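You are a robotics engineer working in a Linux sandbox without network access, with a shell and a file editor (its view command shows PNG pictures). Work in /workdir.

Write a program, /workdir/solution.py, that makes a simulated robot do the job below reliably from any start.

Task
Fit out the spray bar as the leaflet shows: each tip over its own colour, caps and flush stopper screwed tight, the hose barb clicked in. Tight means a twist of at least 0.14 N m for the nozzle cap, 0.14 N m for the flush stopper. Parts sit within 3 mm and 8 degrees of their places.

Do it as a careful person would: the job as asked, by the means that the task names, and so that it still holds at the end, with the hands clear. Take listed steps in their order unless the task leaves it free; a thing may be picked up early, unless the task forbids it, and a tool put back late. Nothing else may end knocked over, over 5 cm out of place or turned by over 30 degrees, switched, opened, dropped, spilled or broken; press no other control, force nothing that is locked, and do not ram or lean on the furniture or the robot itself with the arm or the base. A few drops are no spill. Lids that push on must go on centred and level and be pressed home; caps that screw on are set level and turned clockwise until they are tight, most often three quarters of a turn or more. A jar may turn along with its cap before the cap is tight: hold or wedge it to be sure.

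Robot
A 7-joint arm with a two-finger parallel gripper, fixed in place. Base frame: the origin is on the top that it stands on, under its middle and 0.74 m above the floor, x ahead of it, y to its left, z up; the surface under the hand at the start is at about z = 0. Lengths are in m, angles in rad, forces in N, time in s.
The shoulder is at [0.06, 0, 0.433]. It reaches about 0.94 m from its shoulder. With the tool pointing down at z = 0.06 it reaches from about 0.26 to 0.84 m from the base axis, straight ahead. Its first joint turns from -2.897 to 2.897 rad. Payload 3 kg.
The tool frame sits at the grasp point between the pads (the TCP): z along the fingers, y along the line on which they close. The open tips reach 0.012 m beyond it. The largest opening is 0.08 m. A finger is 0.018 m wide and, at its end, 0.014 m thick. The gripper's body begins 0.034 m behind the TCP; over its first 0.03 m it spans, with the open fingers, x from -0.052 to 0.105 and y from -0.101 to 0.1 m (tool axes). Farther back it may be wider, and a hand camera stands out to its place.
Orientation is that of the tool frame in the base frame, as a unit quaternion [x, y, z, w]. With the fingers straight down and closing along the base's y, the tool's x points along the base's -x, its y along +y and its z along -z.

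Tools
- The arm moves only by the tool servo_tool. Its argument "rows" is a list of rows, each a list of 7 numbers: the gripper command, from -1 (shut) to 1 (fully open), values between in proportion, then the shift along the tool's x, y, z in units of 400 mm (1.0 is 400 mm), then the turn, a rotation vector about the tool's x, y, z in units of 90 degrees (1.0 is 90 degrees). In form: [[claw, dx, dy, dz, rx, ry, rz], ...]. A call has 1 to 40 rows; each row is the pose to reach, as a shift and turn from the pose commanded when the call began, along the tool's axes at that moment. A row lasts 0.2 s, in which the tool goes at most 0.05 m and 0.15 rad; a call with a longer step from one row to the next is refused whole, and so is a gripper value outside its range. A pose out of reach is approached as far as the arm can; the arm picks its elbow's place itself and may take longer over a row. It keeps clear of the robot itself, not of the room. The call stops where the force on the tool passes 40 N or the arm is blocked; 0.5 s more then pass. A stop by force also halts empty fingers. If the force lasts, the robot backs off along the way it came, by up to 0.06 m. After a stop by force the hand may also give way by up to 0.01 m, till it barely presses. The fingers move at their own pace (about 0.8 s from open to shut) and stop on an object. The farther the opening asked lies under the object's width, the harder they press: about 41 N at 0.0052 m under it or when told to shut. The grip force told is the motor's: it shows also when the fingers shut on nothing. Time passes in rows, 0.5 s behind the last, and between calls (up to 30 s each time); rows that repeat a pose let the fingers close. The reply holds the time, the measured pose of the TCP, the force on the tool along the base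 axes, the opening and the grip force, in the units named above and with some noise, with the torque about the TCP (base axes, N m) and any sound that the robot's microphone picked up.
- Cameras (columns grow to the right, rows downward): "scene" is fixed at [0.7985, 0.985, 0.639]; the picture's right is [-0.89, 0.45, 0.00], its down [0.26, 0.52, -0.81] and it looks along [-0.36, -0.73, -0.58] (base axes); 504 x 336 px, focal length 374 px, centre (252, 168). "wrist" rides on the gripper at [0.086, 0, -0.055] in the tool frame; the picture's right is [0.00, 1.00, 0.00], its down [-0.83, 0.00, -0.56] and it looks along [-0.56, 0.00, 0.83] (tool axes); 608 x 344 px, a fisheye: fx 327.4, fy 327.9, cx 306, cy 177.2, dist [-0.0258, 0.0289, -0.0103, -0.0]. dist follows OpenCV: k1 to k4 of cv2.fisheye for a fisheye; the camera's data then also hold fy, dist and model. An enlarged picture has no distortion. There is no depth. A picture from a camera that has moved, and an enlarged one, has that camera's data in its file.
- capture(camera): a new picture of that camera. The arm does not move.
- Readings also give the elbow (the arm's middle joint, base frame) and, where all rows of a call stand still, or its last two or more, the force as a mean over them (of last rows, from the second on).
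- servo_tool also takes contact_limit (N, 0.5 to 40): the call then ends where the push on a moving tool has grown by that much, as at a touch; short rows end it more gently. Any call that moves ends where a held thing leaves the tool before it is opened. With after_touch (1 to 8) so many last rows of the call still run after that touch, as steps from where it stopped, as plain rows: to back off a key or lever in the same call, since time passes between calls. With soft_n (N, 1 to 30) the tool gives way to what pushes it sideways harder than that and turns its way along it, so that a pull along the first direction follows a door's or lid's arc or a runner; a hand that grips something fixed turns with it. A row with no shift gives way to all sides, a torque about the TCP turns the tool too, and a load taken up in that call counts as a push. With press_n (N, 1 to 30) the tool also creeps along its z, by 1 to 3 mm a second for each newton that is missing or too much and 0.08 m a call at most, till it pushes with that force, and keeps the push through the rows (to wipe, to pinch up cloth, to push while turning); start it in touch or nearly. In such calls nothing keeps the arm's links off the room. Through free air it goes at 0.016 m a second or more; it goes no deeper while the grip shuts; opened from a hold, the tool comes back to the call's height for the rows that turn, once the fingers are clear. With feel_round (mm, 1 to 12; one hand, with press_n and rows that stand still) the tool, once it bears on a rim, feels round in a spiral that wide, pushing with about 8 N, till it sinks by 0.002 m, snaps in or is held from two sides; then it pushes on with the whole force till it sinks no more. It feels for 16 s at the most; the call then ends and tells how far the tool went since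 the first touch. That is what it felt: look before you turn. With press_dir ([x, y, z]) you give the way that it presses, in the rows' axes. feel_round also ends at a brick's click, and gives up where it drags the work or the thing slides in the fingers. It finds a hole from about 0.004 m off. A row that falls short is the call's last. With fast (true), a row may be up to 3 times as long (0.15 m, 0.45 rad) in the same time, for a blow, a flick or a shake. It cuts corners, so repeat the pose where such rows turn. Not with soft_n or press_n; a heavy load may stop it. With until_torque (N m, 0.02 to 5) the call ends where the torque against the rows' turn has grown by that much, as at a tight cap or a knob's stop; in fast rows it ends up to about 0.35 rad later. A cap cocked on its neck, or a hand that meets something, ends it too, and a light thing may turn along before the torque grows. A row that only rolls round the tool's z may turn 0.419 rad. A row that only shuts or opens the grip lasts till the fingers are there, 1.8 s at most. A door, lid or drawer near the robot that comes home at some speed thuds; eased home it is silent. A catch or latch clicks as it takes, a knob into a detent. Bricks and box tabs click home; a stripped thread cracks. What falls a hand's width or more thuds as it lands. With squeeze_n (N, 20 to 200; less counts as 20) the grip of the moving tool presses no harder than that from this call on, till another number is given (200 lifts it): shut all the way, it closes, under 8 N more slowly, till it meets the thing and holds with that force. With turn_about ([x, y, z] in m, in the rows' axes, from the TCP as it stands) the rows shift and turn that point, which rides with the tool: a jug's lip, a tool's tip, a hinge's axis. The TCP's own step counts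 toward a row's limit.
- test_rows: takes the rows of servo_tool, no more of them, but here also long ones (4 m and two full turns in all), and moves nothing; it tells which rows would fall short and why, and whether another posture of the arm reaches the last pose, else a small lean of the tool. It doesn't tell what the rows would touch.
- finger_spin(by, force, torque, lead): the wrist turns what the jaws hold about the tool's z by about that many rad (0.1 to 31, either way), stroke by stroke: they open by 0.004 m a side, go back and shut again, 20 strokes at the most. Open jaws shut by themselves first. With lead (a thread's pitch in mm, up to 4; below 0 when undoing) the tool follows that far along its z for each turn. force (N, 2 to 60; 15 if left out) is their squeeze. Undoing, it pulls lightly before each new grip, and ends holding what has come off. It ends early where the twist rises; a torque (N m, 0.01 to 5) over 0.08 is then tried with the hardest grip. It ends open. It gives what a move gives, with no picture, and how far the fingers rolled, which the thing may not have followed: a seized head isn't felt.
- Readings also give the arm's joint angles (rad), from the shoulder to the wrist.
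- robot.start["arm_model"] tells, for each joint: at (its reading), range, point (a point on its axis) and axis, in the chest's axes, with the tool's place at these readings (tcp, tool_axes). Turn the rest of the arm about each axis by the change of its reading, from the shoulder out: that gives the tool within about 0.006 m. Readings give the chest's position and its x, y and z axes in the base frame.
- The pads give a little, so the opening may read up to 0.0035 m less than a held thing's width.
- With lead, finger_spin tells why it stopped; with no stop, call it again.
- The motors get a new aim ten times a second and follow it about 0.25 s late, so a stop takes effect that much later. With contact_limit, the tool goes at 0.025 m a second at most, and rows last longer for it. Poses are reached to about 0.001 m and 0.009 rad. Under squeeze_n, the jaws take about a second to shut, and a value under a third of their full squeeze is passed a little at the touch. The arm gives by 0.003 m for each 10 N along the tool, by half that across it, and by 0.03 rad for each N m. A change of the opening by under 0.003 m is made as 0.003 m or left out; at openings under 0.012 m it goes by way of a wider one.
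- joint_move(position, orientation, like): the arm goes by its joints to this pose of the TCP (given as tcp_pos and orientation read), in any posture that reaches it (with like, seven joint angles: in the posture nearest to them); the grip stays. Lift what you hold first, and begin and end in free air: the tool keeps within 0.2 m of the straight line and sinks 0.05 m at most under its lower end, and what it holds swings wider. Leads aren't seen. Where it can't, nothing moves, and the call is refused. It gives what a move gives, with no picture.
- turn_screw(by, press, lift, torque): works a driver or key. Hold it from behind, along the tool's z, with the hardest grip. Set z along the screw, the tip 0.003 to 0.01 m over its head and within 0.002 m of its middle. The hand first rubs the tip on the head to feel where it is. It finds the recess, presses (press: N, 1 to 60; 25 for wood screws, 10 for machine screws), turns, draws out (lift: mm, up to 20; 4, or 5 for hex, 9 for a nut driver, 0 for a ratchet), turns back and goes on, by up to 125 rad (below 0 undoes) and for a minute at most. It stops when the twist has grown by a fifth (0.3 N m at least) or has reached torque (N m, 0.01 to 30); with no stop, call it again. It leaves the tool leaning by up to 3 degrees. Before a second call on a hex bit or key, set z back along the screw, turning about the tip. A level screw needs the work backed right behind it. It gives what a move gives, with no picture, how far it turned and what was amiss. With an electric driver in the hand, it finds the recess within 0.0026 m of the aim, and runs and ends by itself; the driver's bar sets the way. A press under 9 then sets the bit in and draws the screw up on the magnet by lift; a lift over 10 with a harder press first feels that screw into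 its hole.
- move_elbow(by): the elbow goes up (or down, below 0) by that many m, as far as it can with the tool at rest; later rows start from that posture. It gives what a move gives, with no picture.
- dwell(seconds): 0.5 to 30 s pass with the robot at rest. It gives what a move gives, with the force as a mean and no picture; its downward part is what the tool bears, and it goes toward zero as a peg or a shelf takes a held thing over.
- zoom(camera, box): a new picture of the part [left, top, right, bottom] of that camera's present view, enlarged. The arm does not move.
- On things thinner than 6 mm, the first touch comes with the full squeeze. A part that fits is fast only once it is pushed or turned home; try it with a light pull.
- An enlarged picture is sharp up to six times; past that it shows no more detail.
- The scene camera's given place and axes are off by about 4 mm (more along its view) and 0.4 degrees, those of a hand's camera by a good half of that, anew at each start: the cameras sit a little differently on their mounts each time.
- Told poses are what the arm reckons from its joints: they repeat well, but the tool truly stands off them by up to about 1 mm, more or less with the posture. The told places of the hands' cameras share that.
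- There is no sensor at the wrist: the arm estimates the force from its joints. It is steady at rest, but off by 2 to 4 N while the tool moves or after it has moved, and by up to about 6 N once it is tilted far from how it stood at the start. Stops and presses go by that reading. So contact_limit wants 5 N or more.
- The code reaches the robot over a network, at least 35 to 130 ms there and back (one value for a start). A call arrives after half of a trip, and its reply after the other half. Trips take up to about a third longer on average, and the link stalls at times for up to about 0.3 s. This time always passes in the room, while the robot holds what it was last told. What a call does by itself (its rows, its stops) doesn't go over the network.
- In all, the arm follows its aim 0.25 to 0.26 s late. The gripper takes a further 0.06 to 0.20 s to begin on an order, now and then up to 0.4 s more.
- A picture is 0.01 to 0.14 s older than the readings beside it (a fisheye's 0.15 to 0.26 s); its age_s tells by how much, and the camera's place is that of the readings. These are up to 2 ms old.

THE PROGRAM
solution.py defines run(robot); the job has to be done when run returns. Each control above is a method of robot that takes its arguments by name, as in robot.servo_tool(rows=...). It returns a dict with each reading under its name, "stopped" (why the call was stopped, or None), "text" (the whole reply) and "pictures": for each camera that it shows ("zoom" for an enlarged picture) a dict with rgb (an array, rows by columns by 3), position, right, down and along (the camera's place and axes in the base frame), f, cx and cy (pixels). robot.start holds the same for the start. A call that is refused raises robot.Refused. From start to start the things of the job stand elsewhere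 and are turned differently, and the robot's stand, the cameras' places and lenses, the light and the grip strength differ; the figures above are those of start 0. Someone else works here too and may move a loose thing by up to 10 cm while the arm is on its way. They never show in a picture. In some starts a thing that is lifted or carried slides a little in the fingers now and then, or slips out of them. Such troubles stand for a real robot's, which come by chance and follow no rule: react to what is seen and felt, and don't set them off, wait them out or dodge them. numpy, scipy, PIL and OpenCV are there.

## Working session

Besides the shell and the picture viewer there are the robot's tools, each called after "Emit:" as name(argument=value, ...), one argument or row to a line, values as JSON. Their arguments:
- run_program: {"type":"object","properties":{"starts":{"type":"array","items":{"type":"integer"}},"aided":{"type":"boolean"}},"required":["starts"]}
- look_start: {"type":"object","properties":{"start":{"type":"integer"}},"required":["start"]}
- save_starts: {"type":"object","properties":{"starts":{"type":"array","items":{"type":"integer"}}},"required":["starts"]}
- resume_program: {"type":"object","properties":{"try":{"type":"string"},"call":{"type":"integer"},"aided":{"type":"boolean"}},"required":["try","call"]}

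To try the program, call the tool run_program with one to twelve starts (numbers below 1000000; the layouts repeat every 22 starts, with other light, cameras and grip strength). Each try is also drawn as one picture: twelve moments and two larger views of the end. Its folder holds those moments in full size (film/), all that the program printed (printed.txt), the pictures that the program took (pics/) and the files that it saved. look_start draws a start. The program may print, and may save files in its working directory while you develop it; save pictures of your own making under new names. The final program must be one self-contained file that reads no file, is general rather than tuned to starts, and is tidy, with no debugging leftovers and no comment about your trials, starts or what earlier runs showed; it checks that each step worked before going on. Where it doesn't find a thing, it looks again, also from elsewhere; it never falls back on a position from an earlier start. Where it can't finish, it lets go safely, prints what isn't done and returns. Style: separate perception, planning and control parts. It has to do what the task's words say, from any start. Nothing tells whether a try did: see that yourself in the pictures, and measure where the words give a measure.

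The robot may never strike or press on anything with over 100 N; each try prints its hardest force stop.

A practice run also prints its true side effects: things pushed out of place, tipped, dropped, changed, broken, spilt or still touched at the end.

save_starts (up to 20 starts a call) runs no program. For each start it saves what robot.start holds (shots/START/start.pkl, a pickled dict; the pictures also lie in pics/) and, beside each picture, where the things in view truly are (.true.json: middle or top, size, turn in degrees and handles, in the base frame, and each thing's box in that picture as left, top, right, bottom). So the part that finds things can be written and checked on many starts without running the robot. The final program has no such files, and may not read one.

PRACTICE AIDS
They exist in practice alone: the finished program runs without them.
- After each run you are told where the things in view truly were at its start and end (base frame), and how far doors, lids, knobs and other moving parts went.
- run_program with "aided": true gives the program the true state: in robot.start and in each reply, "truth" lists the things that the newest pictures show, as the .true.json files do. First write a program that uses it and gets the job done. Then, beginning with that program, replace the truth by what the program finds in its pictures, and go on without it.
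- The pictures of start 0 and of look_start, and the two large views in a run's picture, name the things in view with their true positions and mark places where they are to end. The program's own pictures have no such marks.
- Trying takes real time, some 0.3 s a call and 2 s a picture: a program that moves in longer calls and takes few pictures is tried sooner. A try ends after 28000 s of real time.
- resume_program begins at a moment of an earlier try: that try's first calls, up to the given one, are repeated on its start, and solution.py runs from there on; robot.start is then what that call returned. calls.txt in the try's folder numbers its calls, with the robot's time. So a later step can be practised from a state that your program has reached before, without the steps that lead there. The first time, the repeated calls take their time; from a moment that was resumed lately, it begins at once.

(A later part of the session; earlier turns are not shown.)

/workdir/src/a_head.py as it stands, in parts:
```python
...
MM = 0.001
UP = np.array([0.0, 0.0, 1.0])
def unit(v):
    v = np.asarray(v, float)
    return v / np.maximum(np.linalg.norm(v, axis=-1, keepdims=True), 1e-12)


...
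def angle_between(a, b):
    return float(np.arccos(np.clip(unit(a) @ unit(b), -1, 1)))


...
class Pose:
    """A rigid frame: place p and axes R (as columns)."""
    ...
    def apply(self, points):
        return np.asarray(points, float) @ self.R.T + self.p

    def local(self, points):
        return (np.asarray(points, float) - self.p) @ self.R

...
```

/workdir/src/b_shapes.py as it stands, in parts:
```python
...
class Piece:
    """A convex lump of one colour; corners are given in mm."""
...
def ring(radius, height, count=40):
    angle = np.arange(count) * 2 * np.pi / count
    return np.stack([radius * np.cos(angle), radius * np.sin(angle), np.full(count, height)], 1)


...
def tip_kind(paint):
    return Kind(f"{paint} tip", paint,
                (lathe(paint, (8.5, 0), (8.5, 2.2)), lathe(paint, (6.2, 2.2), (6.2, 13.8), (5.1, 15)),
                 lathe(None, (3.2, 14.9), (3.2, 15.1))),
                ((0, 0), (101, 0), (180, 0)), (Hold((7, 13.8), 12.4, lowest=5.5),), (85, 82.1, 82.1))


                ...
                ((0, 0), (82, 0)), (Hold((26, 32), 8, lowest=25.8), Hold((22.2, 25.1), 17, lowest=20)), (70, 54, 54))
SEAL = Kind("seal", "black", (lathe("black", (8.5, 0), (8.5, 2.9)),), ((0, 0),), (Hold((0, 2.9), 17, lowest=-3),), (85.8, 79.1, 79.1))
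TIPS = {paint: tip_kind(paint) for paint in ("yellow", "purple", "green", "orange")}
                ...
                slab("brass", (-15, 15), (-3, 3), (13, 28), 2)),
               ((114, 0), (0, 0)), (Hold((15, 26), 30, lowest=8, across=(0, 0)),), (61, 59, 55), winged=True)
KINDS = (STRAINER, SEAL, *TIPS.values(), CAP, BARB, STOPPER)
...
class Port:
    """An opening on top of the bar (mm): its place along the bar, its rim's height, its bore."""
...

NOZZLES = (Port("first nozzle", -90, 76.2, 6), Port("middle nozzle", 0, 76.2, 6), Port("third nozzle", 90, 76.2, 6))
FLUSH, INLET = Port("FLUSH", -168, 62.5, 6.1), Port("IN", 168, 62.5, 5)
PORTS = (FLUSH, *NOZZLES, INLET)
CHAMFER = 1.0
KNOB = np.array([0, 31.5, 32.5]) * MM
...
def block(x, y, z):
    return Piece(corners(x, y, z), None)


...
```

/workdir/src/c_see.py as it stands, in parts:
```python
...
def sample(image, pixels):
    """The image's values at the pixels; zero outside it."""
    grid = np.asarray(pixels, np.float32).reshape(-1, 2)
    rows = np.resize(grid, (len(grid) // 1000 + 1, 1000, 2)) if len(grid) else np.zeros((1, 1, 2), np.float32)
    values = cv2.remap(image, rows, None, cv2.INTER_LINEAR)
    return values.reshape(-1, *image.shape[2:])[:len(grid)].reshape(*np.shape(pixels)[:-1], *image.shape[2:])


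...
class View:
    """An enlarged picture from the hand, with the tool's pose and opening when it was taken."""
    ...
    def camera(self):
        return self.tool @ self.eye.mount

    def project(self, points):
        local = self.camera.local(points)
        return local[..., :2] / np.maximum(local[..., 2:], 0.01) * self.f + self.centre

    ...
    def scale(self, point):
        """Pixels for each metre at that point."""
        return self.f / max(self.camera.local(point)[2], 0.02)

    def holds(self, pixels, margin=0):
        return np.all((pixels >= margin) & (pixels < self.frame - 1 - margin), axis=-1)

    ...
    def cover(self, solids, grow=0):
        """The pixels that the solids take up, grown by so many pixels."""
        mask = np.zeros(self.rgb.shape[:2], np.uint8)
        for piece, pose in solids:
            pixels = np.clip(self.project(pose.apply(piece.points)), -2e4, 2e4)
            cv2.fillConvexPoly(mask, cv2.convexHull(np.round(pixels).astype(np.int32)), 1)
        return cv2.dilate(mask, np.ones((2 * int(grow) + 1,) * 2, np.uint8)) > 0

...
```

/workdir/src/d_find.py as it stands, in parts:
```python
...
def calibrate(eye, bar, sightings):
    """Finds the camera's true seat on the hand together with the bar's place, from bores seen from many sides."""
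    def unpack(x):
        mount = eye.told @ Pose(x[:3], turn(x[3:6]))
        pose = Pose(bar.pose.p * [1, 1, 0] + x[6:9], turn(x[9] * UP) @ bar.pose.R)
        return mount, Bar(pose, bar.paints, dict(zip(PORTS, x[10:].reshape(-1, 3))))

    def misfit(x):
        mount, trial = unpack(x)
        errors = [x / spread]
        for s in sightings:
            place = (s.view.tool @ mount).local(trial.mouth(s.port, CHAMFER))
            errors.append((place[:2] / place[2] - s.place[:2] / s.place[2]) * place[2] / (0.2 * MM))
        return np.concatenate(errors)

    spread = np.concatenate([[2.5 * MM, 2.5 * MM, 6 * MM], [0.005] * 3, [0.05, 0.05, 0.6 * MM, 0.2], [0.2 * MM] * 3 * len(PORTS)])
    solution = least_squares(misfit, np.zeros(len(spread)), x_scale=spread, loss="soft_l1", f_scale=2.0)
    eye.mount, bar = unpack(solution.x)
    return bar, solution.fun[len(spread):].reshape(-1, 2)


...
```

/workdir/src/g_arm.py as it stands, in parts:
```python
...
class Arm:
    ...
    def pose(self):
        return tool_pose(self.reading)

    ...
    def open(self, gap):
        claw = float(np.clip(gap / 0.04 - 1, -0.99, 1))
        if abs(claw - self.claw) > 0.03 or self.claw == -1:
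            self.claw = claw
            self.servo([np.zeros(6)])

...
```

```bash
cd /workdir; cat src/h_job.py; cat tools/wrap.py tools/dev.py tools/tr.sh tools/ed.py
```

```text
class Fitter:
    """Does the leaflet's steps, and checks each of them."""

    def __init__(self, robot):
        self.scout = Scout(robot)
        self.arm, self.site = self.scout.arm, self.scout.site
        self.load, self.lay = None, None     # the held part in the tool's frame, and as it lay before

    def steps(self):
        for kinds in ([STRAINER] * 3, [SEAL] * 3, [TIPS[self.site.bar.paints[port]] for port in NOZZLES], [CAP] * 3):
            yield from zip(kinds, NOZZLES)
        yield from ((BARB, INLET), (STOPPER, FLUSH))

    def do(self, kind, port):
        thing = None
        for _ in range(8):
            try:
                thing = thing or self.bring(kind, port)
                if kind is BARB:
                    thing = self.press_home(thing, port)
                elif kind.winged:
                    thing = self.screw_down(thing, port)
                self.site.fitted.append(thing)
                return
            except Setback as setback:
                print(f"{kind.name}, {port.name}: {setback}")
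                self.empty_hand()
                thing = thing and self.check_seat(thing, port)
        raise DeadEnd(f"the {kind.name} doesn't go onto the {port.name}")

    def bring(self, kind, port):
        """Fetches a part and sets it on its port. One that lies awkwardly is first laid into the open."""
        seat = self.site.seat(kind, port)
        for _ in range(3):
            thing = self.scout.find(kind)
            planner = self.scout.planner(thing)
            grasps = planner.transfers(thing, seat)
            if grasp := next(grasps, None):
                self.pick(thing, itertools.chain([grasp], grasps))
                if thing := self.check_seat(self.put(seat, port), port):
                    return thing
                self.scout.scan(seat.p)
                raise Setback("it doesn't sit right")
            self.pick(thing, planner.grasps(thing, itertools.chain(grasp_poses(thing), pinch_poses(thing))))
            self.lay_down()
        raise Setback("it can't be taken so that it fits")

    def pick(self, thing, grasps):
        grasp = self.scout.go(grasps)
        view, others = self.scout.snap(thing.middle, 0.04), self.site.around(thing)
        now = thing
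        if visible_share(view, thing, others) > 0.4:
            now = fit([view], thing, (1 * MM, 1 * MM, 0.2 * MM, 0.01, 0.01, 0.03), others=others, reach=2 * MM)
            if now.match < 0.4 or np.linalg.norm(now.middle - thing.middle) > 3 * MM:
                raise Setback("it isn't where it was")
        poses = [pose.shifted(now.middle - thing.middle) for pose in grasp.poses]
        sink = 2.5 * MM if thing.kind is SEAL and not thing.perched else 0
        if self.arm.feel_along(poses[:-1] + [poses[-1].shifted(-sink * UP)]) > sink + 2.5 * MM:
            self.site.bumps += fingers(self.arm.pose.shifted(4 * MM * unit(poses[-1].p - poses[-2].p)), self.arm.gap)
            self.leave(poses)
            raise Setback("the fingers met something")
        self.arm.grip(20 if thing.kind is SEAL else 200)
        if not -4.5 * MM < self.arm.gap - grasp.note < 2 * MM:
            self.arm.open(grasp.gap)
            self.leave(poses)
            raise Setback("the fingers missed it")
        self.site.forget(thing)
        tool = self.arm.pose
        self.load, self.lay = in_hand(now, tool.shifted(tool.R[:, 1] * tool.local(poses[-1].p)[1])), thing
        self.leave(poses)
        self.look_in_hand()

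    def leave(self, poses):
        """Goes back out along the poses, from the stretch that the hand has got to."""
        here = self.arm.pose.p
        detours = [np.linalg.norm(a.p - here) + np.linalg.norm(b.p - here) - a.gap_to(b)[0] for a, b in zip(poses, poses[1:])]
        for pose in poses[np.argmin(detours)::-1]:
            if self.arm.move(pose):
                self.arm.move(pose)

    def look_in_hand(self):
        if not self.arm.holding:
            raise Setback("it slipped out of the fingers")
        view = self.scout.snap(self.arm.pose.apply(self.load.middle), 1.5 * self.load.kind.size + 4 * MM)
        load = fit_in_hand(view, self.load, [])
        if load.match > 0.55:
            self.load = load

    def put(self, seat, port):
        """Sets the held part on the port and lets go. Returns it as it should now sit."""
        kind = self.load.kind
        way = self.scout.go(self.scout.planner().placings(self.load, self.arm.gap, seat), self.load)
        for nudge in np.array([(0, 0), (1.2, 0), (-1.2, 0), (0, 1.2), (0, -1.2), (2.4, 0), (-2.4, 0)]) * MM:
            self.look_in_hand()
            way = next(self.scout.planner().placings(self.load, self.arm.gap, way.note, step=360), None)
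            if way is None:
                raise Setback("it has shifted in the fingers")
            side = way.poses[0].R[:, 1]
            hover, goal = (pose.shifted(nudge[0] * np.cross(side, UP) + nudge[1] * side) for pose in way.poses)
            beyond = 0.5 * MM + (kind.heights[1] - kind.heights[2]) * MM
            self.arm.feel_along([hover, goal.shifted(-beyond * UP)], self.clearance(kind, port) + beyond, 9)
            if self.arm.pose.apply(self.load.pose.p)[2] < self.site.bar.level + kind.heights[0] * MM:
                thing = Thing(kind, Pose(seat.p, way.note.R))
                self.release(way.gap, hover)
                return thing
            self.arm.move(hover)
        raise Setback("it doesn't go in")

    def clearance(self, kind, port):
        """How far over its seat a part is still clear of the port and of what is on it."""
        mouth = self.site.bar.mouth(port)
        tops = [thing.pose.apply(thing.kind.points)[:, 2].max() for thing in self.site.fitted
                if np.linalg.norm((thing.middle - mouth)[:2]) < 0.01]
        return max([mouth[2], *tops]) - self.site.seat(kind, port).p[2] + 3 * MM

    def release(self, gap, hover):
        self.arm.open(gap)
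        self.load = None
        self.arm.move(hover, 0.01)

    def lay_down(self):
        """Lays the held part on bare table, as it lay before."""
        kind, planner = self.load.kind, self.scout.planner()
        places = free_places(self.site, self.scout.surveys, self.arm.pose.p)[:30:3]
        ways = (way for place in places for way in itertools.islice(
            planner.placings(self.load, self.arm.gap, kind.resting(place, self.lay.pose.R)), 2))
        way = self.scout.go(ways, self.load)
        self.arm.feel_along([way.poses[0], way.poses[-1].shifted(-0.5 * MM * UP)])
        self.release(way.gap, way.poses[0])
        self.site.note(Thing(kind, way.note))

    def empty_hand(self):
        """After a setback: lays down what is still held, or looks for what has slipped out."""
        if self.load and self.arm.holding:
            with contextlib.suppress(Setback):
                self.lay_down()
        if self.load:
            self.load = None
            with contextlib.suppress(Setback):
                self.scout.scan(self.arm.pose.p)

    def check_seat(self, thing, port):
        """The part as it is seen to sit on its port, or None. In doubt, it is looked at from another side."""
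        views = [self.scout.snap(thing.middle, 0.035)]
        while not (seated := sits_right(views[-1], thing, self.site)) and len(views) < 4:
            with self.site.also(thing):
                if thing.kind is SEAL and len(views) % 2:
                    self.pat_down(thing)
                views.append(self.scout.look_at(thing.middle, 0.16, 40, 0.035, views))
        return seated

    def pat_down(self, seal):
        """Presses a seal that hangs askew down round the strainer's stem."""
        top = seal.pose.p + (2 * SEAL.centre[2] + FINGER.points[:, 2].max() + 1.5 * MM) * UP
        way = self.scout.go(self.scout.planner().sift(
            [Way([Pose(top + 0.03 * UP, R), Pose(top, R)], 11 * MM, 0) for R in map(tool_axes, np.radians(np.arange(0, 360, 30)))], least=0))
        self.arm.feel_along([way.poses[0], way.poses[-1].shifted(-2.5 * MM * UP)], 0.012)
        self.arm.move(way.poses[0])

    def take_from_above(self, thing):
        """Lowers the upright, open hand round a part on its port. Returns the way that it came."""
        height, opening = UPRIGHT_HOLDS[thing.kind]
        yaws = heading(thing.pose.R[:, 0]) + np.radians(np.arange(0, 360, 180 if thing.kind.winged else 30))
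        poses = [Pose(thing.pose.p + height * MM * UP, tool_axes(yaw)) for yaw in yaws]
        with self.site.also(thing):
            way = self.scout.go(self.scout.planner().sift([Way([pose.shifted(0.045 * UP), pose], opening * MM, 0) for pose in poses]))
        if self.arm.feel_along(way.poses) > 2 * MM:
            self.leave(way.poses)
            raise Setback("the fingers met something")
        return way

    def screw_down(self, thing, port):
        """Turns a cap or the stopper clockwise, half a turn at a time, till it is tight."""
        way = self.take_from_above(thing)
        home = self.site.seat(thing.kind, port, home=True)
        pose, turned, tight = way.poses[-1], 0.0, False
        while not tight and turned < 7 * np.pi:
            while self.arm.posture[6] > -0.9:
                self.arm.servo([[0, 0, 0, 0, 0, -angle] for angle in np.linspace(0, np.pi, 10)[1:]])
                pose = pose.turned(np.pi * UP)
            self.arm.move(pose)
            self.arm.grip()
            angle, tight = self.twist(press=turned == 0)
            turned += angle
            self.arm.open(way.gap)
            sunk = min(thing.pose.p[2] - home.p[2], PITCH * turned / (2 * np.pi))
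            pose = Pose(way.poses[-1].p - sunk * UP, pose.turned(-angle * UP).R)
        self.arm.move(pose.shifted(0.045 * UP))
        if not tight or not (thing := self.check_seat(Thing(thing.kind, Pose(home.p, turn(-turned * UP) @ thing.pose.R)), port)):
            raise Setback("it doesn't screw down")
        return thing

    def twist(self, press):
        """Turns what the fingers hold by half a turn. Returns the angle turned and whether it has come tight.

        It is tight when the torque ends a turn, and ends the next one again at once.
        """
        turned, last_stop = 0.0, None
        while turned < np.pi - 0.05 or last_stop is not None:
            before, rest = self.arm.pose.R, np.pi - turned if last_stop is None else 0.6
            angles = np.linspace(0, rest, int(rest / (0.2 if last_stop is None else 0.05)) + 2)[1:]
            stopped = self.arm.servo([[0, 0, angle / (2 * np.pi) * PITCH, 0, 0, angle] for angle in angles], until_torque=0.35,
                                     **({"press_n": 5} if press else {}))
            turned += (-rotvec_of(self.arm.pose.R @ before.T)[2] + 1) % (2 * np.pi) - 1
            if stopped and "torque" not in stopped:
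                break
            if stopped and last_stop is not None:
                return last_stop, True
            last_stop = turned if stopped else None
        return turned, False

    def press_home(self, thing, port):
        """Pushes the barb straight down till it clicks and withstands a light pull."""
        way = self.take_from_above(thing)
        self.arm.grip()
        for force in (30, 34, 38):
            self.arm.move(way.poses[-1].shifted(-0.02 * UP), 0.8 * MM, contact_limit=force)
            clicked = self.arm.heard
            self.arm.move(way.poses[-1].shifted(-MM * UP), 2 * MM)
            if clicked := clicked or self.arm.move(way.poses[-1].shifted(6 * MM * UP), 0.7 * MM, contact_limit=8):
                break
        self.release(way.gap, way.poses[0])
        if not clicked or not (thing := self.check_seat(Thing(BARB, self.site.seat(BARB, port, home=True)), port)):
            raise Setback("it doesn't click home")
        return thing

    def stand_clear(self):
        if self.load and self.arm.holding:
            with contextlib.suppress(Setback):
                self.lay_down()
        self.arm.move(self.arm.pose.shifted(max(0.17 - self.arm.pose.p[2], 0) * UP), contact_limit=15)


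def run(robot):
    fitter, done = Fitter(robot), 0
    try:
        fitter.scout.explore()
        for kind, port in fitter.steps():
            fitter.do(kind, port)
            print(f"{kind.name}, {port.name}: done")
            done += 1
    except (Setback, DeadEnd, robot.Refused) as trouble:
        print(f"Not done: {trouble}")
    fitter.stand_clear()


# ======================= development only: tracing
import pickle as _pk, functools as _ft
np.set_printoptions(precision=4, suppress=True, linewidth=200)
_LOG=[]; _T0=time.time(); _S={}; _TR=open('trace.txt','w')
def _p(*a):
    print(*a,file=_TR,flush=True)
def _d(x):
    if isinstance(x,Thing):
        return '<%s %s fl%.1f tilt%.0f yaw%.0f m%.2f>'%(x.kind.name,np.round(x.middle*1000,1),x.floor*1000,np.degrees(angle_between(x.pose.axis,UP)),np.degrees(heading(x.pose.R[:,0] if abs(x.pose.axis[2])>0.9 else x.pose.axis)),x.match)
    if isinstance(x,Way):
        R=x.poses[-1].R; return '<way %s c%.1f pitch%.0f yaw%.0f n%d gap%.0f>'%(np.round(x.poses[-1].p*1000,1),x.cost,-np.degrees(np.arcsin(R[2,0])),np.degrees(heading(np.cross(R[:,1],UP))),len(x.poses),x.gap*1000)
    if isinstance(x,(Kind,Port)): return x.name
    if isinstance(x,Pose): return str(np.round(x.p*1000,1))
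    if isinstance(x,View): return '<view %d>'%getattr(x,'n',-1)
    if isinstance(x,float): return '%.4f'%x
    if isinstance(x,(list,tuple)): return '['+' '.join(map(_d,x[:3]))+']' if len(x)<6 else '[%d]'%len(x)
    return str(x)[:60] if isinstance(x,(int,str,bool,type(None),np.ndarray)) else type(x).__name__
def _wrap(owner,name,show=True):
    f=getattr(owner,name) if not isinstance(owner,dict) else owner[name]
    @_ft.wraps(f)
    def g(*a,**k):
        t=time.time(); args=' '.join(_d(x) for x in a[(0 if isinstance(owner,dict) else 1):])
        if show is None: _p('>>',name,args)
        try: r=f(*a,**k)
        except Exception as e:
            _p('  !',name,type(e).__name__,e); raise
        if show: _p('  ',name,args,'->',_d(r),'(%.1fs)'%(time.time()-t))
        return r
    owner.__setitem__(name,g) if isinstance(owner,dict) else setattr(owner,name,g)
_KEYS=('clock','tcp_pos','orientation','wrist_force','moment','finger_gap','finger_force','joint angles','elbow','chest position','chest axes','joints allow','truth','mean force')
class _Robot:
    def __init__(s,r): s.r=r; s.start=r.start; s.Refused=r.Refused; s.n=0; s.truth=r.start.get('truth')
    def __getattr__(s,name):
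        def f(**k):
            s.n+=1; t=time.time()
            try: l=getattr(s.r,name)(**k)
            except s.Refused as e: _p('   #%d'%s.n,name,'REFUSED',e); raise
            if name=='test_rows':
                if 'every row' not in l['text']: _p('     #%d'%s.n,l['text'][:150])
                return l
            if name=='zoom': s.truth=l.get('truth'); return l
            x=[y[:110] for y in l['text'].split('\n') if not y.startswith(_KEYS)]
            if x: _S.setdefault('sounds',[]).append(x)
            _p('     #%d'%s.n,name[:5],len(k.get('rows',[])),{a:b for a,b in k.items() if a not in('rows','position','orientation','like')} or '','t%.0f'%l['clock'],np.round(np.array(l['tcp_pos'])*1000,1),'F',l['wrist_force'],'Mz',l['moment'][2],'gap',round(l['finger_gap']*1000,1),'q7',l['joint angles'][6],
               'qerr%.2f'%np.abs(np.array(k['like'])-l['joint angles']).max() if 'like' in k else '',x or '','(%.1fs)'%(time.time()-t))
            return l
        return f
_pic=Scout.picture
def _picture(self,box):
    v=_pic(self,box); v.n=len(_LOG); _S['scout']=self
    _LOG.append(dict(jpg=cv2.imencode('.png',v.rgb)[1],f=v.f,c=v.centre,tool=(v.tool.p,v.tool.R),gap=v.gap,call=self.robot.n,truth=self.robot.truth,q=self.arm.posture,
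        loose=[(t.kind.name,t.pose.p,t.pose.R,t.match) for t in self.site.loose],fitted=[(t.kind.name,t.pose.p,t.pose.R,t.match) for t in self.site.fitted]))
    tr=self.robot.truth or []
    c=v.on_level(v.frame/2,0.03); near=[t for t in tr if 'leaflet' not in t['name'] and np.linalg.norm(v.project(np.array(t['centre']))-v.frame/2)<130] if v.f>900 else []
    _p('     #%d'%self.robot.n,'view',v.n,*['TRUE %s %s tilt%s yaw%s z%s'%(t['name'],t['centre'],t['tilt'],t['yaw'],t.get('foot_top_z')) for t in near])
    return v
Scout.picture=_picture
_fih=fit_in_hand
def fit_in_hand(view,load,others):
    t=time.time(); r=_fih(view,load,others); _LOG[view.n]['load']=[(x.kind.name,x.pose.p,x.pose.R,x.match) for x in(load,r)]
    _p('   in hand',_d(Thing(r.kind,view.tool@r.pose,r.match)),'moved',np.round((r.middle-load.middle)*1000,1),np.round(np.degrees(rotvec_of(r.pose.R@load.pose.R.T)),1),'(%.1fs)'%(time.time()-t)); return r
_fit=fit
def fit(views,thing,*a,**k):
    r=_fit(views,thing,*a,**k)
    if _sys._getframe(1).f_code.co_name in('pick','sits_right'): _p('   fit',_d(views),_d(r),'moved',np.round((r.middle-thing.middle)*1000,1))
    return r
import sys as _sys
_cal=calibrate
def calibrate(eye,bar,S):
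    b,res=_cal(eye,bar,S); m=eye.told.inverse()@eye.mount
    _p('   calib',len(S),'bar',np.round(b.pose.p*1000,1),'%.2f'%np.degrees(heading(b.pose.R[:,0])),'mount',np.round(m.p*1000,1),np.round(rotvec_of(m.R)*1000,1),'res',np.round(np.abs(res).max(0),1)); return b,res
for _n in('paint_agrees','sits_right','find_bar','find_leaflet','read_knob'): _wrap(globals(),_n)
for _n in('go','examine'): _wrap(Scout,_n)
_wrap(Site,'take_in'); _wrap(Arm,'feel_along')
for _n in('do','pick','put','lay_down','screw_down','press_home','empty_hand','check_seat','pat_down'): _wrap(Fitter,_n,None)
_wrap(Scout,'scan',None); _wrap(Fitter,'twist')
_ex=Scout.explore
def _explore(self):
    _ex(self)
    for t in self.site.loose: _p('   loose',_d(t),np.round(self.site.bar.pose.local(t.middle)[:2],3))
Scout.explore=_explore
_eh=Fitter.empty_hand
def _empty(self):
    _S['setbacks']=_S.get('setbacks',0)+1
    if _S['setbacks']>_MAXSET: raise DeadEnd('dev abort')
    _eh(self)
Fitter.empty_hand=_empty; _MAXSET=4
_run=run
def run(robot):
    try: _run(_Robot(robot))
    finally:
        sc=_S.get('scout'); print('real %.0f s'%(time.time()-_T0),'views',len(_LOG))
        if sc and sc.site.bar:
            P=lambda p:p and (p.p,p.R)
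            _pk.dump(dict(views=_LOG,start=robot.start,mount=P(sc.eye.mount),table=sc.eye.table,bar=P(sc.site.bar.pose),offsets={p.name:o for p,o in sc.site.bar.offsets.items()},leaflet=P(sc.site.leaflet)),open('log.pkl','wb'))
"""exec'd by the offline scripts: loads src and adds drawing helpers"""
import glob,pickle,sys,time
for _f in sorted(glob.glob('src/[a-z]_*.py')): exec(compile(open(_f).read(),_f,'exec'))
from tools.data import *
from tools.mont import mont
np.set_printoptions(precision=4,suppress=True,linewidth=170)
def view_of(l,eye): return View(l['pic'],tool_pose(l['arm']),l['arm']['finger_gap'],eye)
def bgr(v): return np.ascontiguousarray(v.rgb[...,::-1])
def draw_solids(im,v,solids,c=(0,255,0)):
    for piece,pose in solids:
        cv2.polylines(im,[cv2.convexHull(np.round(np.clip(v.project(pose.apply(piece.points)),-1e4,1e4)*16).astype(np.int32))],True,c,1,cv2.LINE_AA,4)
    return im
def draw_thing(im,v,t,c=(0,255,0),others=()):
    _,px,_=outline(v,t,others)
    for p in px: cv2.circle(im,tuple(np.round(p*16).astype(int)),10,c,-1,cv2.LINE_AA,4)
    return im
def crop(im,c,h,out=None):
    o=out or 2*h; z=o/(2*h)
    return cv2.warpAffine(im,np.array([[z,0,o/2-z*c[0]],[0,z,o/2-z*c[1]]]),(o,o),flags=cv2.INTER_CUBIC)
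def label(im,t,row=0): cv2.putText(im,t,(3,13+14*row),0,0.45,(0,255,255),1); return im
def tilt_of(p): return np.degrees(angle_between(p.axis,UP))
CAL=pickle.load(open('/workdir/tools/calib.pkl','rb'))
def setup(r):
    L=log(r); eye=Eye(L[-1]['start']); eye.learn_table([view_of(l,eye) for l in L if l['tag']=='over'])
    c=CAL[r]; eye.mount=Pose(c[0],c[1]); return L,eye,Bar(Pose(c[2],c[3]),dict(zip(NOZZLES,('yellow','purple','green'))),{})
def zoomed(v,P,half,out=600,gain=1.5):
    import copy; v=copy.copy(v); c=v.project(P); h=half*v.scale(P); z=out/(2*h)
    im=crop(np.clip(bgr(v)*gain,0,255).astype(np.uint8),c,h,out); v.centre=(v.centre-c)*z+out/2; v.f*=z; v.frame=np.array([out,out]); return im,v
def start0():
    L=pickle.load(open('runs/007_start0/log.pkl','rb')); eye=Eye(pickle.load(open('shots/0/start.pkl','rb')))
    eye.learn_table([view_of(l,eye) for l in L[32:]])
    bar=Bar(Pose(np.array([0.435,0.2717,0]),turn(np.pi/4*UP)),{},{})
    P=dict(F=FLUSH,Y=NOZZLES[0],P=NOZZLES[1],G=NOZZLES[2],I=INLET)
    S=[find_bore(view_of(l,eye),bar,P[l['tag'][4]],0.006) for l in L if l['tag'].startswith('port')]
    S=[s for s in S if s and angle_between(s.view.camera.R@s.place,-UP)>0.3]
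    bar,res=calibrate(eye,bar,S); return L,eye,bar,res
KN={'nozzle strainer':STRAINER,'rubber seal':SEAL,'nozzle cap':CAP,'hose barb':BARB,'flush stopper':STOPPER,**{p+' nozzle tip':k for p,k in TIPS.items()}}
LEAF={r:Pose(*x) for r,x in pickle.load(open('/workdir/tools/leaf.pkl','rb')).items()}
def true_things(r,L=None):
    """things from the truth; lying ones by the pictures"""
    L,eye,bar=setup(r); out=[]
    for t in L[-1]['truth']:
        if t['name'] not in KN: continue
        k=KN[t['name']]
        if t['tilt']==0 and not k.winged: out.append(Thing(k,Pose(np.array([*t['centre'][:2],t['foot_top_z'][0]]),np.eye(3)))); continue
        V=[view_of(l,eye) for l in L if l['tag'] in(t['name'],'survey')]; V=[v for v in V if v.holds(v.project(np.array(t['centre'])),15) and not v.cover(v.fingers,3)[tuple(v.project(np.array(t['centre'])).astype(int)[::-1])]]
        V.sort(key=lambda v:-v.f); fl=0.005*(t['foot_top_z'][0]>0.003) if t['tilt']==0 else 0.005*(t['centre'][2]>0.0125)
        f=identify(V[:1],k,np.array([*t['centre'][:2],fl]),bar.solids,0.012)
        out.append(Thing(k,f.pose.shifted([0,0,fl-f.floor]),f.match))
    return out
KB={k.name:k for k in KINDS}
def load(run):
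    """a dev run's log: (log, eye, site, view getter)"""
    r=sorted(glob.glob('runs/%s*'%run))[-1] if not run.startswith('runs') else run
    G=pickle.load(open(r+'/log.pkl','rb')); eye=Eye(G['start']); eye.table=G['table']; eye.mount=Pose(*G['mount']); site=Site()
    site.bar=Bar(Pose(*G['bar']),{}, {p:G['offsets'][p.name] for p in PORTS if p.name in G['offsets']}); site.leaflet=G['leaflet'] and Pose(*G['leaflet'])
    def V(n):
        l=G['views'][n]; site.loose,site.fitted=([Thing(KB[k],Pose(p,R),m) for k,p,R,m in l[x]] for x in('loose','fitted'))
        v=View(dict(rgb=cv2.imdecode(l['jpg'],1),f=l['f'],cx=l['c'][0],cy=l['c'][1]),Pose(*l['tool']),l['gap'],eye); v.n=n; v.truth=l['truth']
        v.loads=[Thing(KB[k],v.tool@Pose(p,R),m) for k,p,R,m in l.get('load',[])]
        return v
    return G,eye,site,V
def sheet(ims,cols,out='/tmp/m.png'):
    ims=list(ims); ims+=[np.zeros_like(ims[0])]*(-len(ims)%cols); cv2.imwrite(out,np.vstack([np.hstack(ims[i:i+cols]) for i in range(0,len(ims),cols)]))
def draw_terms(im,w,v,t,others=(),span=0.6*MM):
    P,px,nr=outline(v,t,others); off,cl=find_edges(v,t.kind.paint,px,nr,max(span*v.scale(t.middle),2))
    for p,o,c,n in zip(w.project(P),off,cl,nr):
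        good=c>0.5 and abs(o)/v.scale(t.middle)<0.4*MM
        cv2.circle(im,tuple(np.round(p*16).astype(int)),20,(0,255,0) if good else (0,255,255) if c>0.5 else (0,0,255),-1,cv2.LINE_AA,4)
    return im
#!/bin/sh
# tr.sh RUN FROM_PATTERN N : compact trace
f=$(ls -d /workdir/runs/$1* | tail -1)/trace.txt
grep -v "take_in\|   go " $f | sed 's/ q7 [-0-9.]* / /; s/ ([0-9.]*s)$//; s/stopped in row \([0-9]*\): the force on the tool changed.*/TOUCH r\1/; s/TRUE nozzle /T /g; s/contact_limit/cl/' | cut -c1-${W:-190} | grep -m1 -A$3 -- "$2"
def sub(path,*pairs):
    path='/workdir/src/'+path if '/' not in path else path; s=open(path).read()
    for a,b in zip(pairs[::2],pairs[1::2]):
        if isinstance(a,tuple):
            i=s.index(a[0]); j=s.index(a[1],i+1) if a[1] else len(s); s=s[:i]+b+s[j:]
        else:
            assert s.count(a)==1,(s.count(a),a); s=s.replace(a,b)
    open(path,'w').write(s)
```

```bash
cd /workdir; ls runs; ls shots | tr '\n' ' '; python3 -c "
import json;d=json.load(open('shots/0/pics/'+sorted(__import__('os').listdir('shots/0/pics'))[-1])) if 0 else None"; ls shots/0 shots/0/pics
```

```text
002_start1
004_start0
005_start0
006_start0
007_start0
008_start0
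009_start0
010_start0
011_start0
012_start22
012_start25
012_start33
013_start44
013_start45
013_start46
013_start47
013_start48
013_start49
013_start50
013_start51
013_start52
013_start53
013_start54
014_start55
014_start56
014_start57
014_start58
014_start59
014_start60
014_start61
014_start62
014_start63
014_start64
014_start65
015_start66
016_start66
016_start67
016_start68
017_start0
018_start66
018_start69
018_start70
019_start69
020_start69
021_start69
022_start66
022_start70
022_start71
0 1 10 11 12 13 14 15 16 17 18 19 2 20 21 3 4 5 6 7 8 9 shots/0:
pics
start.pkl

shots/0/pics:
000_scene.json
000_scene.png
000_scene.true.json
000_wrist.json
000_wrist.png
000_wrist.true.json
```

View /workdir/start0/pics/000_scene.png

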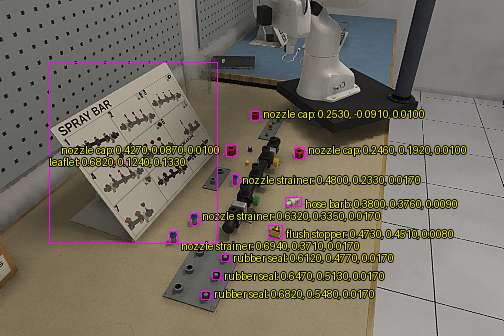

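```bash
cd /workdir; export PYTHONPATH=$PYTHONPATH:.; cat > /tmp/e.py <<'E'
from tools.ed import sub
sub('b_shapes.py','(61, 59, 55)','(61, 59, 53)',
 'Port("first nozzle", -90, 76.2, 6), Port("middle nozzle", 0, 76.2, 6), Port("third nozzle", 90, 76.2, 6)','Port("first nozzle", -90, 76, 6), Port("middle nozzle", 0, 76, 6), Port("third nozzle", 90, 76, 6)',
 'Port("FLUSH", -168, 62.5, 6.1), Port("IN", 168, 62.5, 5)','Port("FLUSH", -168, 62, 6.1), Port("IN", 168, 62, 5)',
 'CHAMFER = 1.0','CHAMFER = 0.6','(85.8, 79.1, 79.1)','(85.8, 79, 79)','(85, 82.1, 82.1)','(85, 82, 82)')
sub('d_find.py','[0.05, 0.05, 0.6 * MM, 0.2]','[0.05, 0.05, 0.4 * MM, 0.2]')
sub('h_job.py','turned < 7 * np.pi','turned < 9 * np.pi')
E
python3 /tmp/e.py
cat > /tmp/o.py <<'E'
exec(open('tools/dev.py').read())
ims=[]
for r in sorted(glob.glob('runs/01[34]_*')):
    L,eye,bar=setup(r)
    V=[view_of(l,eye) for l in L if l['tag']=='survey']
    xs=np.arange(-0.46,0.44,0.001); ys=np.arange(0.08,-0.17,-0.001)
    g=np.stack([*np.meshgrid(xs,ys),np.full((len(ys),len(xs)),0.005)],-1); P=bar.pose.apply(g)
    best=np.zeros(g.shape,np.float32); bw=np.full(g.shape[:2],-1.0)
    for v in V:
        px=v.project(P); seen=sample((~v.cover(v.fingers,3)).astype(np.float32),px)>0.9
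        w=np.where(seen,unit(v.camera.p-P)[...,2],-1); c=sample(v.rgb.astype(np.float32),px)
        best[w>bw]=c[w>bw]; bw=np.maximum(bw,w)
    im=np.ascontiguousarray(np.clip(best[...,::-1]*1.3,0,255).astype(np.uint8))
    for x0,x1,y0,y1 in((249,391,-65,45),(-422,-246,-74,-25),(-52,52,-137,-91)):
        cv2.rectangle(im,(x0+460,80-y0),(x1+460,80-y1),(0,255,0),1)
    ims.append(label(cv2.resize(im,None,fx=0.7,fy=0.7,interpolation=cv2.INTER_AREA),r[-7:]))
sheet(ims,3)
E
python3 /tmp/o.py
```

```text
(no output)
```

View /tmp/m.png

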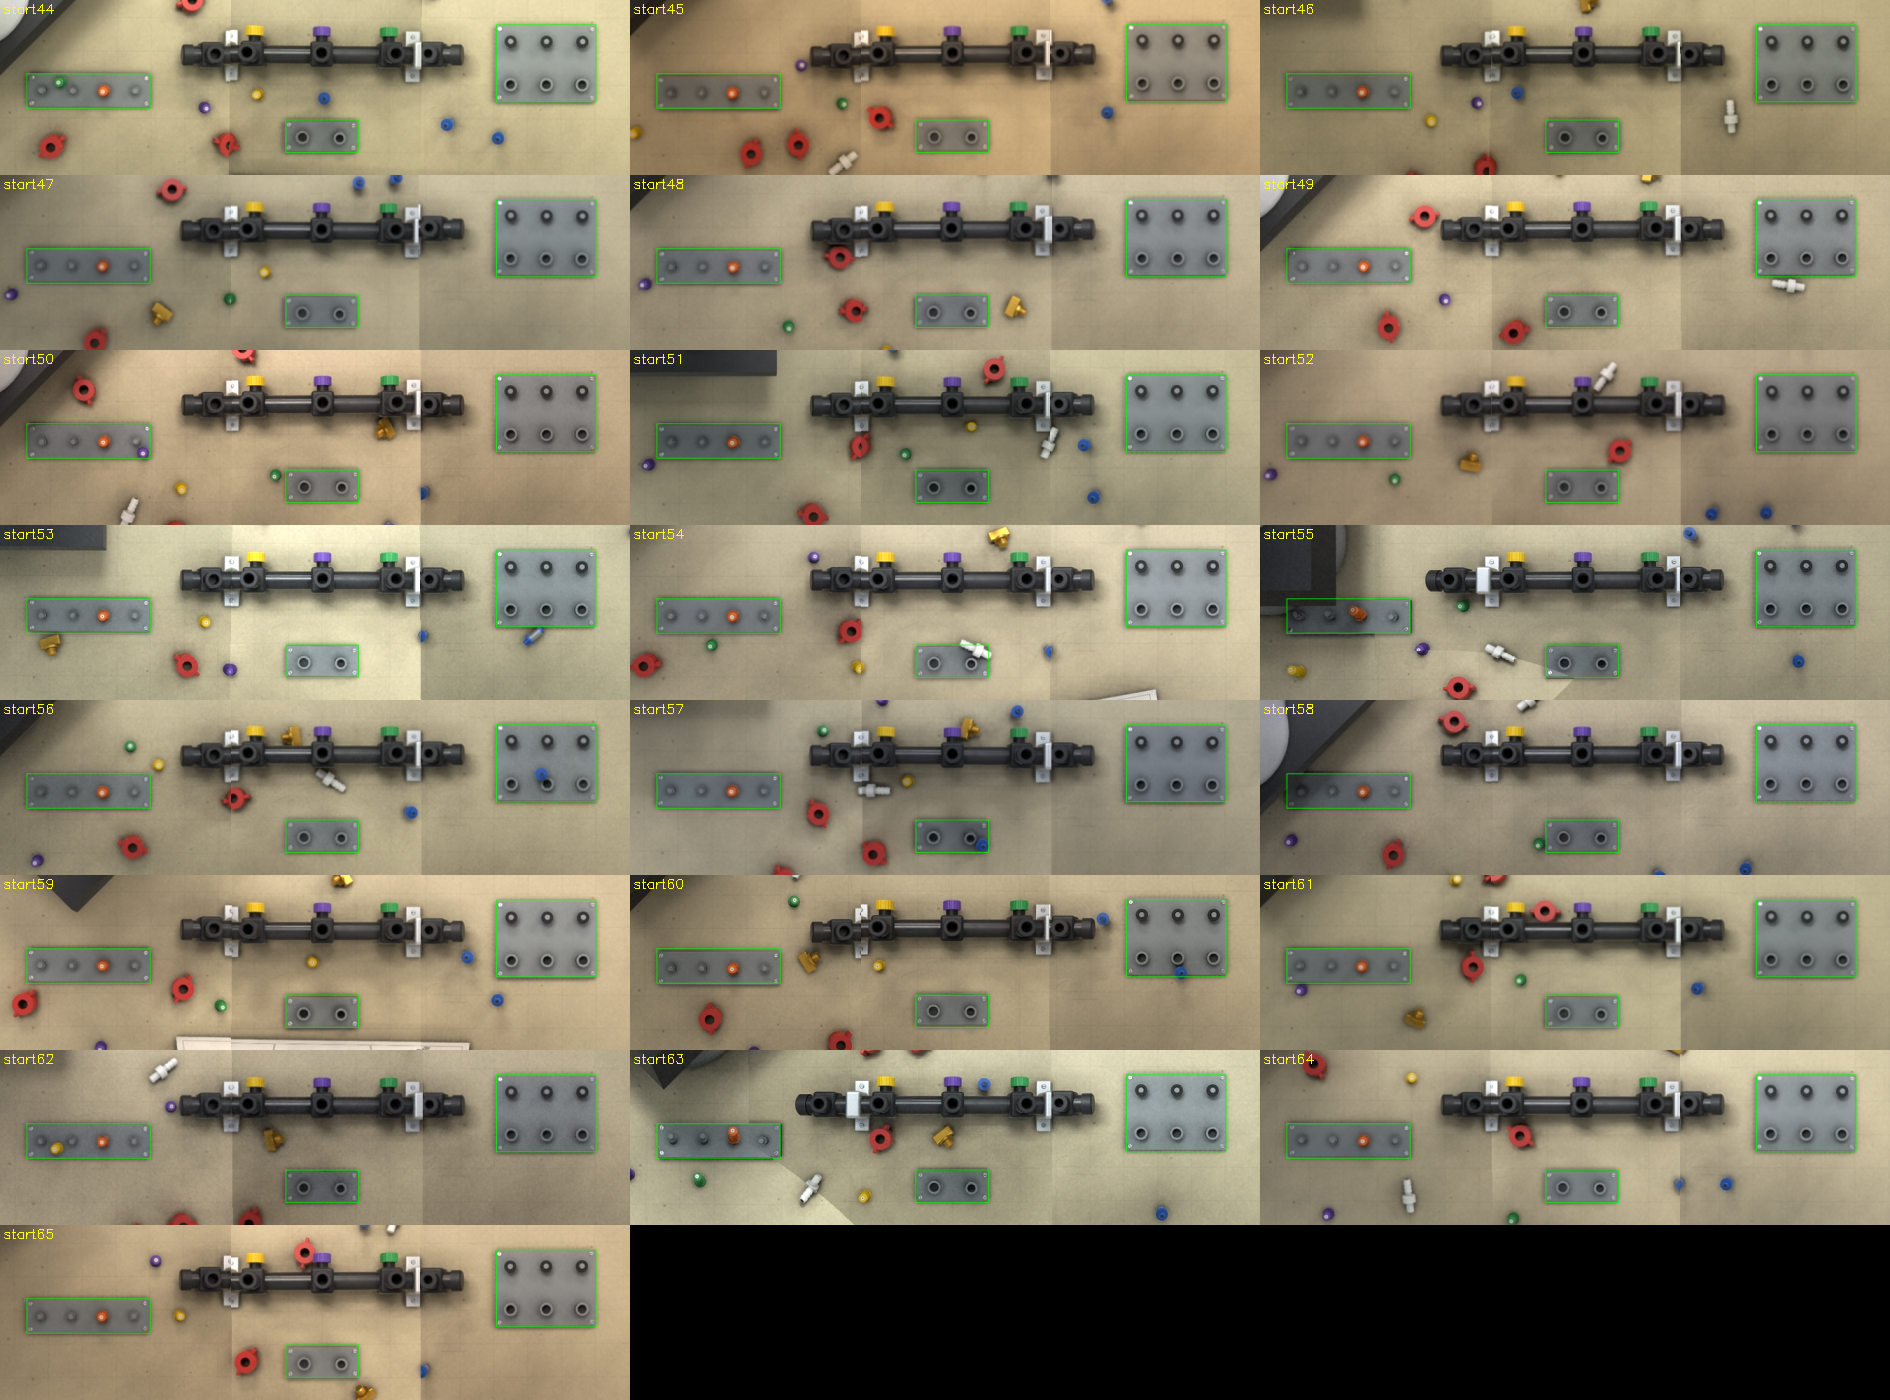

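```bash
cd /workdir; export PYTHONPATH=$PYTHONPATH:.; cat > /tmp/o.py <<'E'
exec(open('tools/dev.py').read())
def rodz(x,y,r,z0,z1): return Piece(np.vstack([ring(r,z0),ring(r,z1)])+[x,y,0],None)
PL=[block((249,391),(-65,45),(0,5)),block((-422,-246),(-74,-25),(0,5)),block((-52,52),(-137,-91),(0,5))]
PL+=[rodz(x,21,3.5,5,21) for x in(270,320,370)]+[rodz(x,21,5.5,5,15) for x in(270,320,370)]+[rodz(x,-40,9.5,5,15) for x in(270,320,370)]
PL+=[rodz(x,-49,5.5,5,11) for x in(-402,-357,-312,-268)]+[rodz(x,-115,9.5,5,13) for x in(-27,27)]
ims=[]
targets=[(320,-40,10),(320,21,12),(-357,-49,8),(-27,-115,8),(27,-115,8)]
cands={t:[] for t in targets}
for r in ('016_start66','016_start67','016_start68','018_start66','018_start69','018_start70','022_start66','022_start70','022_start71'):
    try: G,eye,site,V=load(r)
    except Exception as e: print(r,e); continue
    for n in range(len(G['views'])):
        l=G['views'][n]; v=View(dict(rgb=np.zeros((*cv2.imdecode(l['jpg'],1).shape[:2],3),np.uint8),f=l['f'],cx=l['c'][0],cy=l['c'][1]),Pose(*l['tool']),l['gap'],eye)
        for t in targets:
            P=site.bar.pose.apply(np.array(t)*MM)
            if v.camera.local(P)[2]>0.05 and v.holds(v.project(P),0.012*v.scale(P)) and not v.cover(v.fingers,3)[tuple(v.project(P).astype(int)[::-1])]:
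                tilt=angle_between(v.camera.p-P,UP); cands[t].append((np.sin(tilt)*v.scale(P),r,n))
for t in targets:
    for s,r,n in sorted(cands[t])[::-1][:3]:
        G,eye,site,V=load(r); v=V(n); P=site.bar.pose.apply(np.array(t)*MM)
        im,w=zoomed(v,P,0.022,300); ims.append(im.copy()); draw_solids(im,w,[(p,site.bar.pose) for p in PL]); ims.append(label(im,'%s %s %d'%(t,r[-2:],n)))
sheet(ims,6)
E
python3 /tmp/o.py
```

```text
(no output)
```

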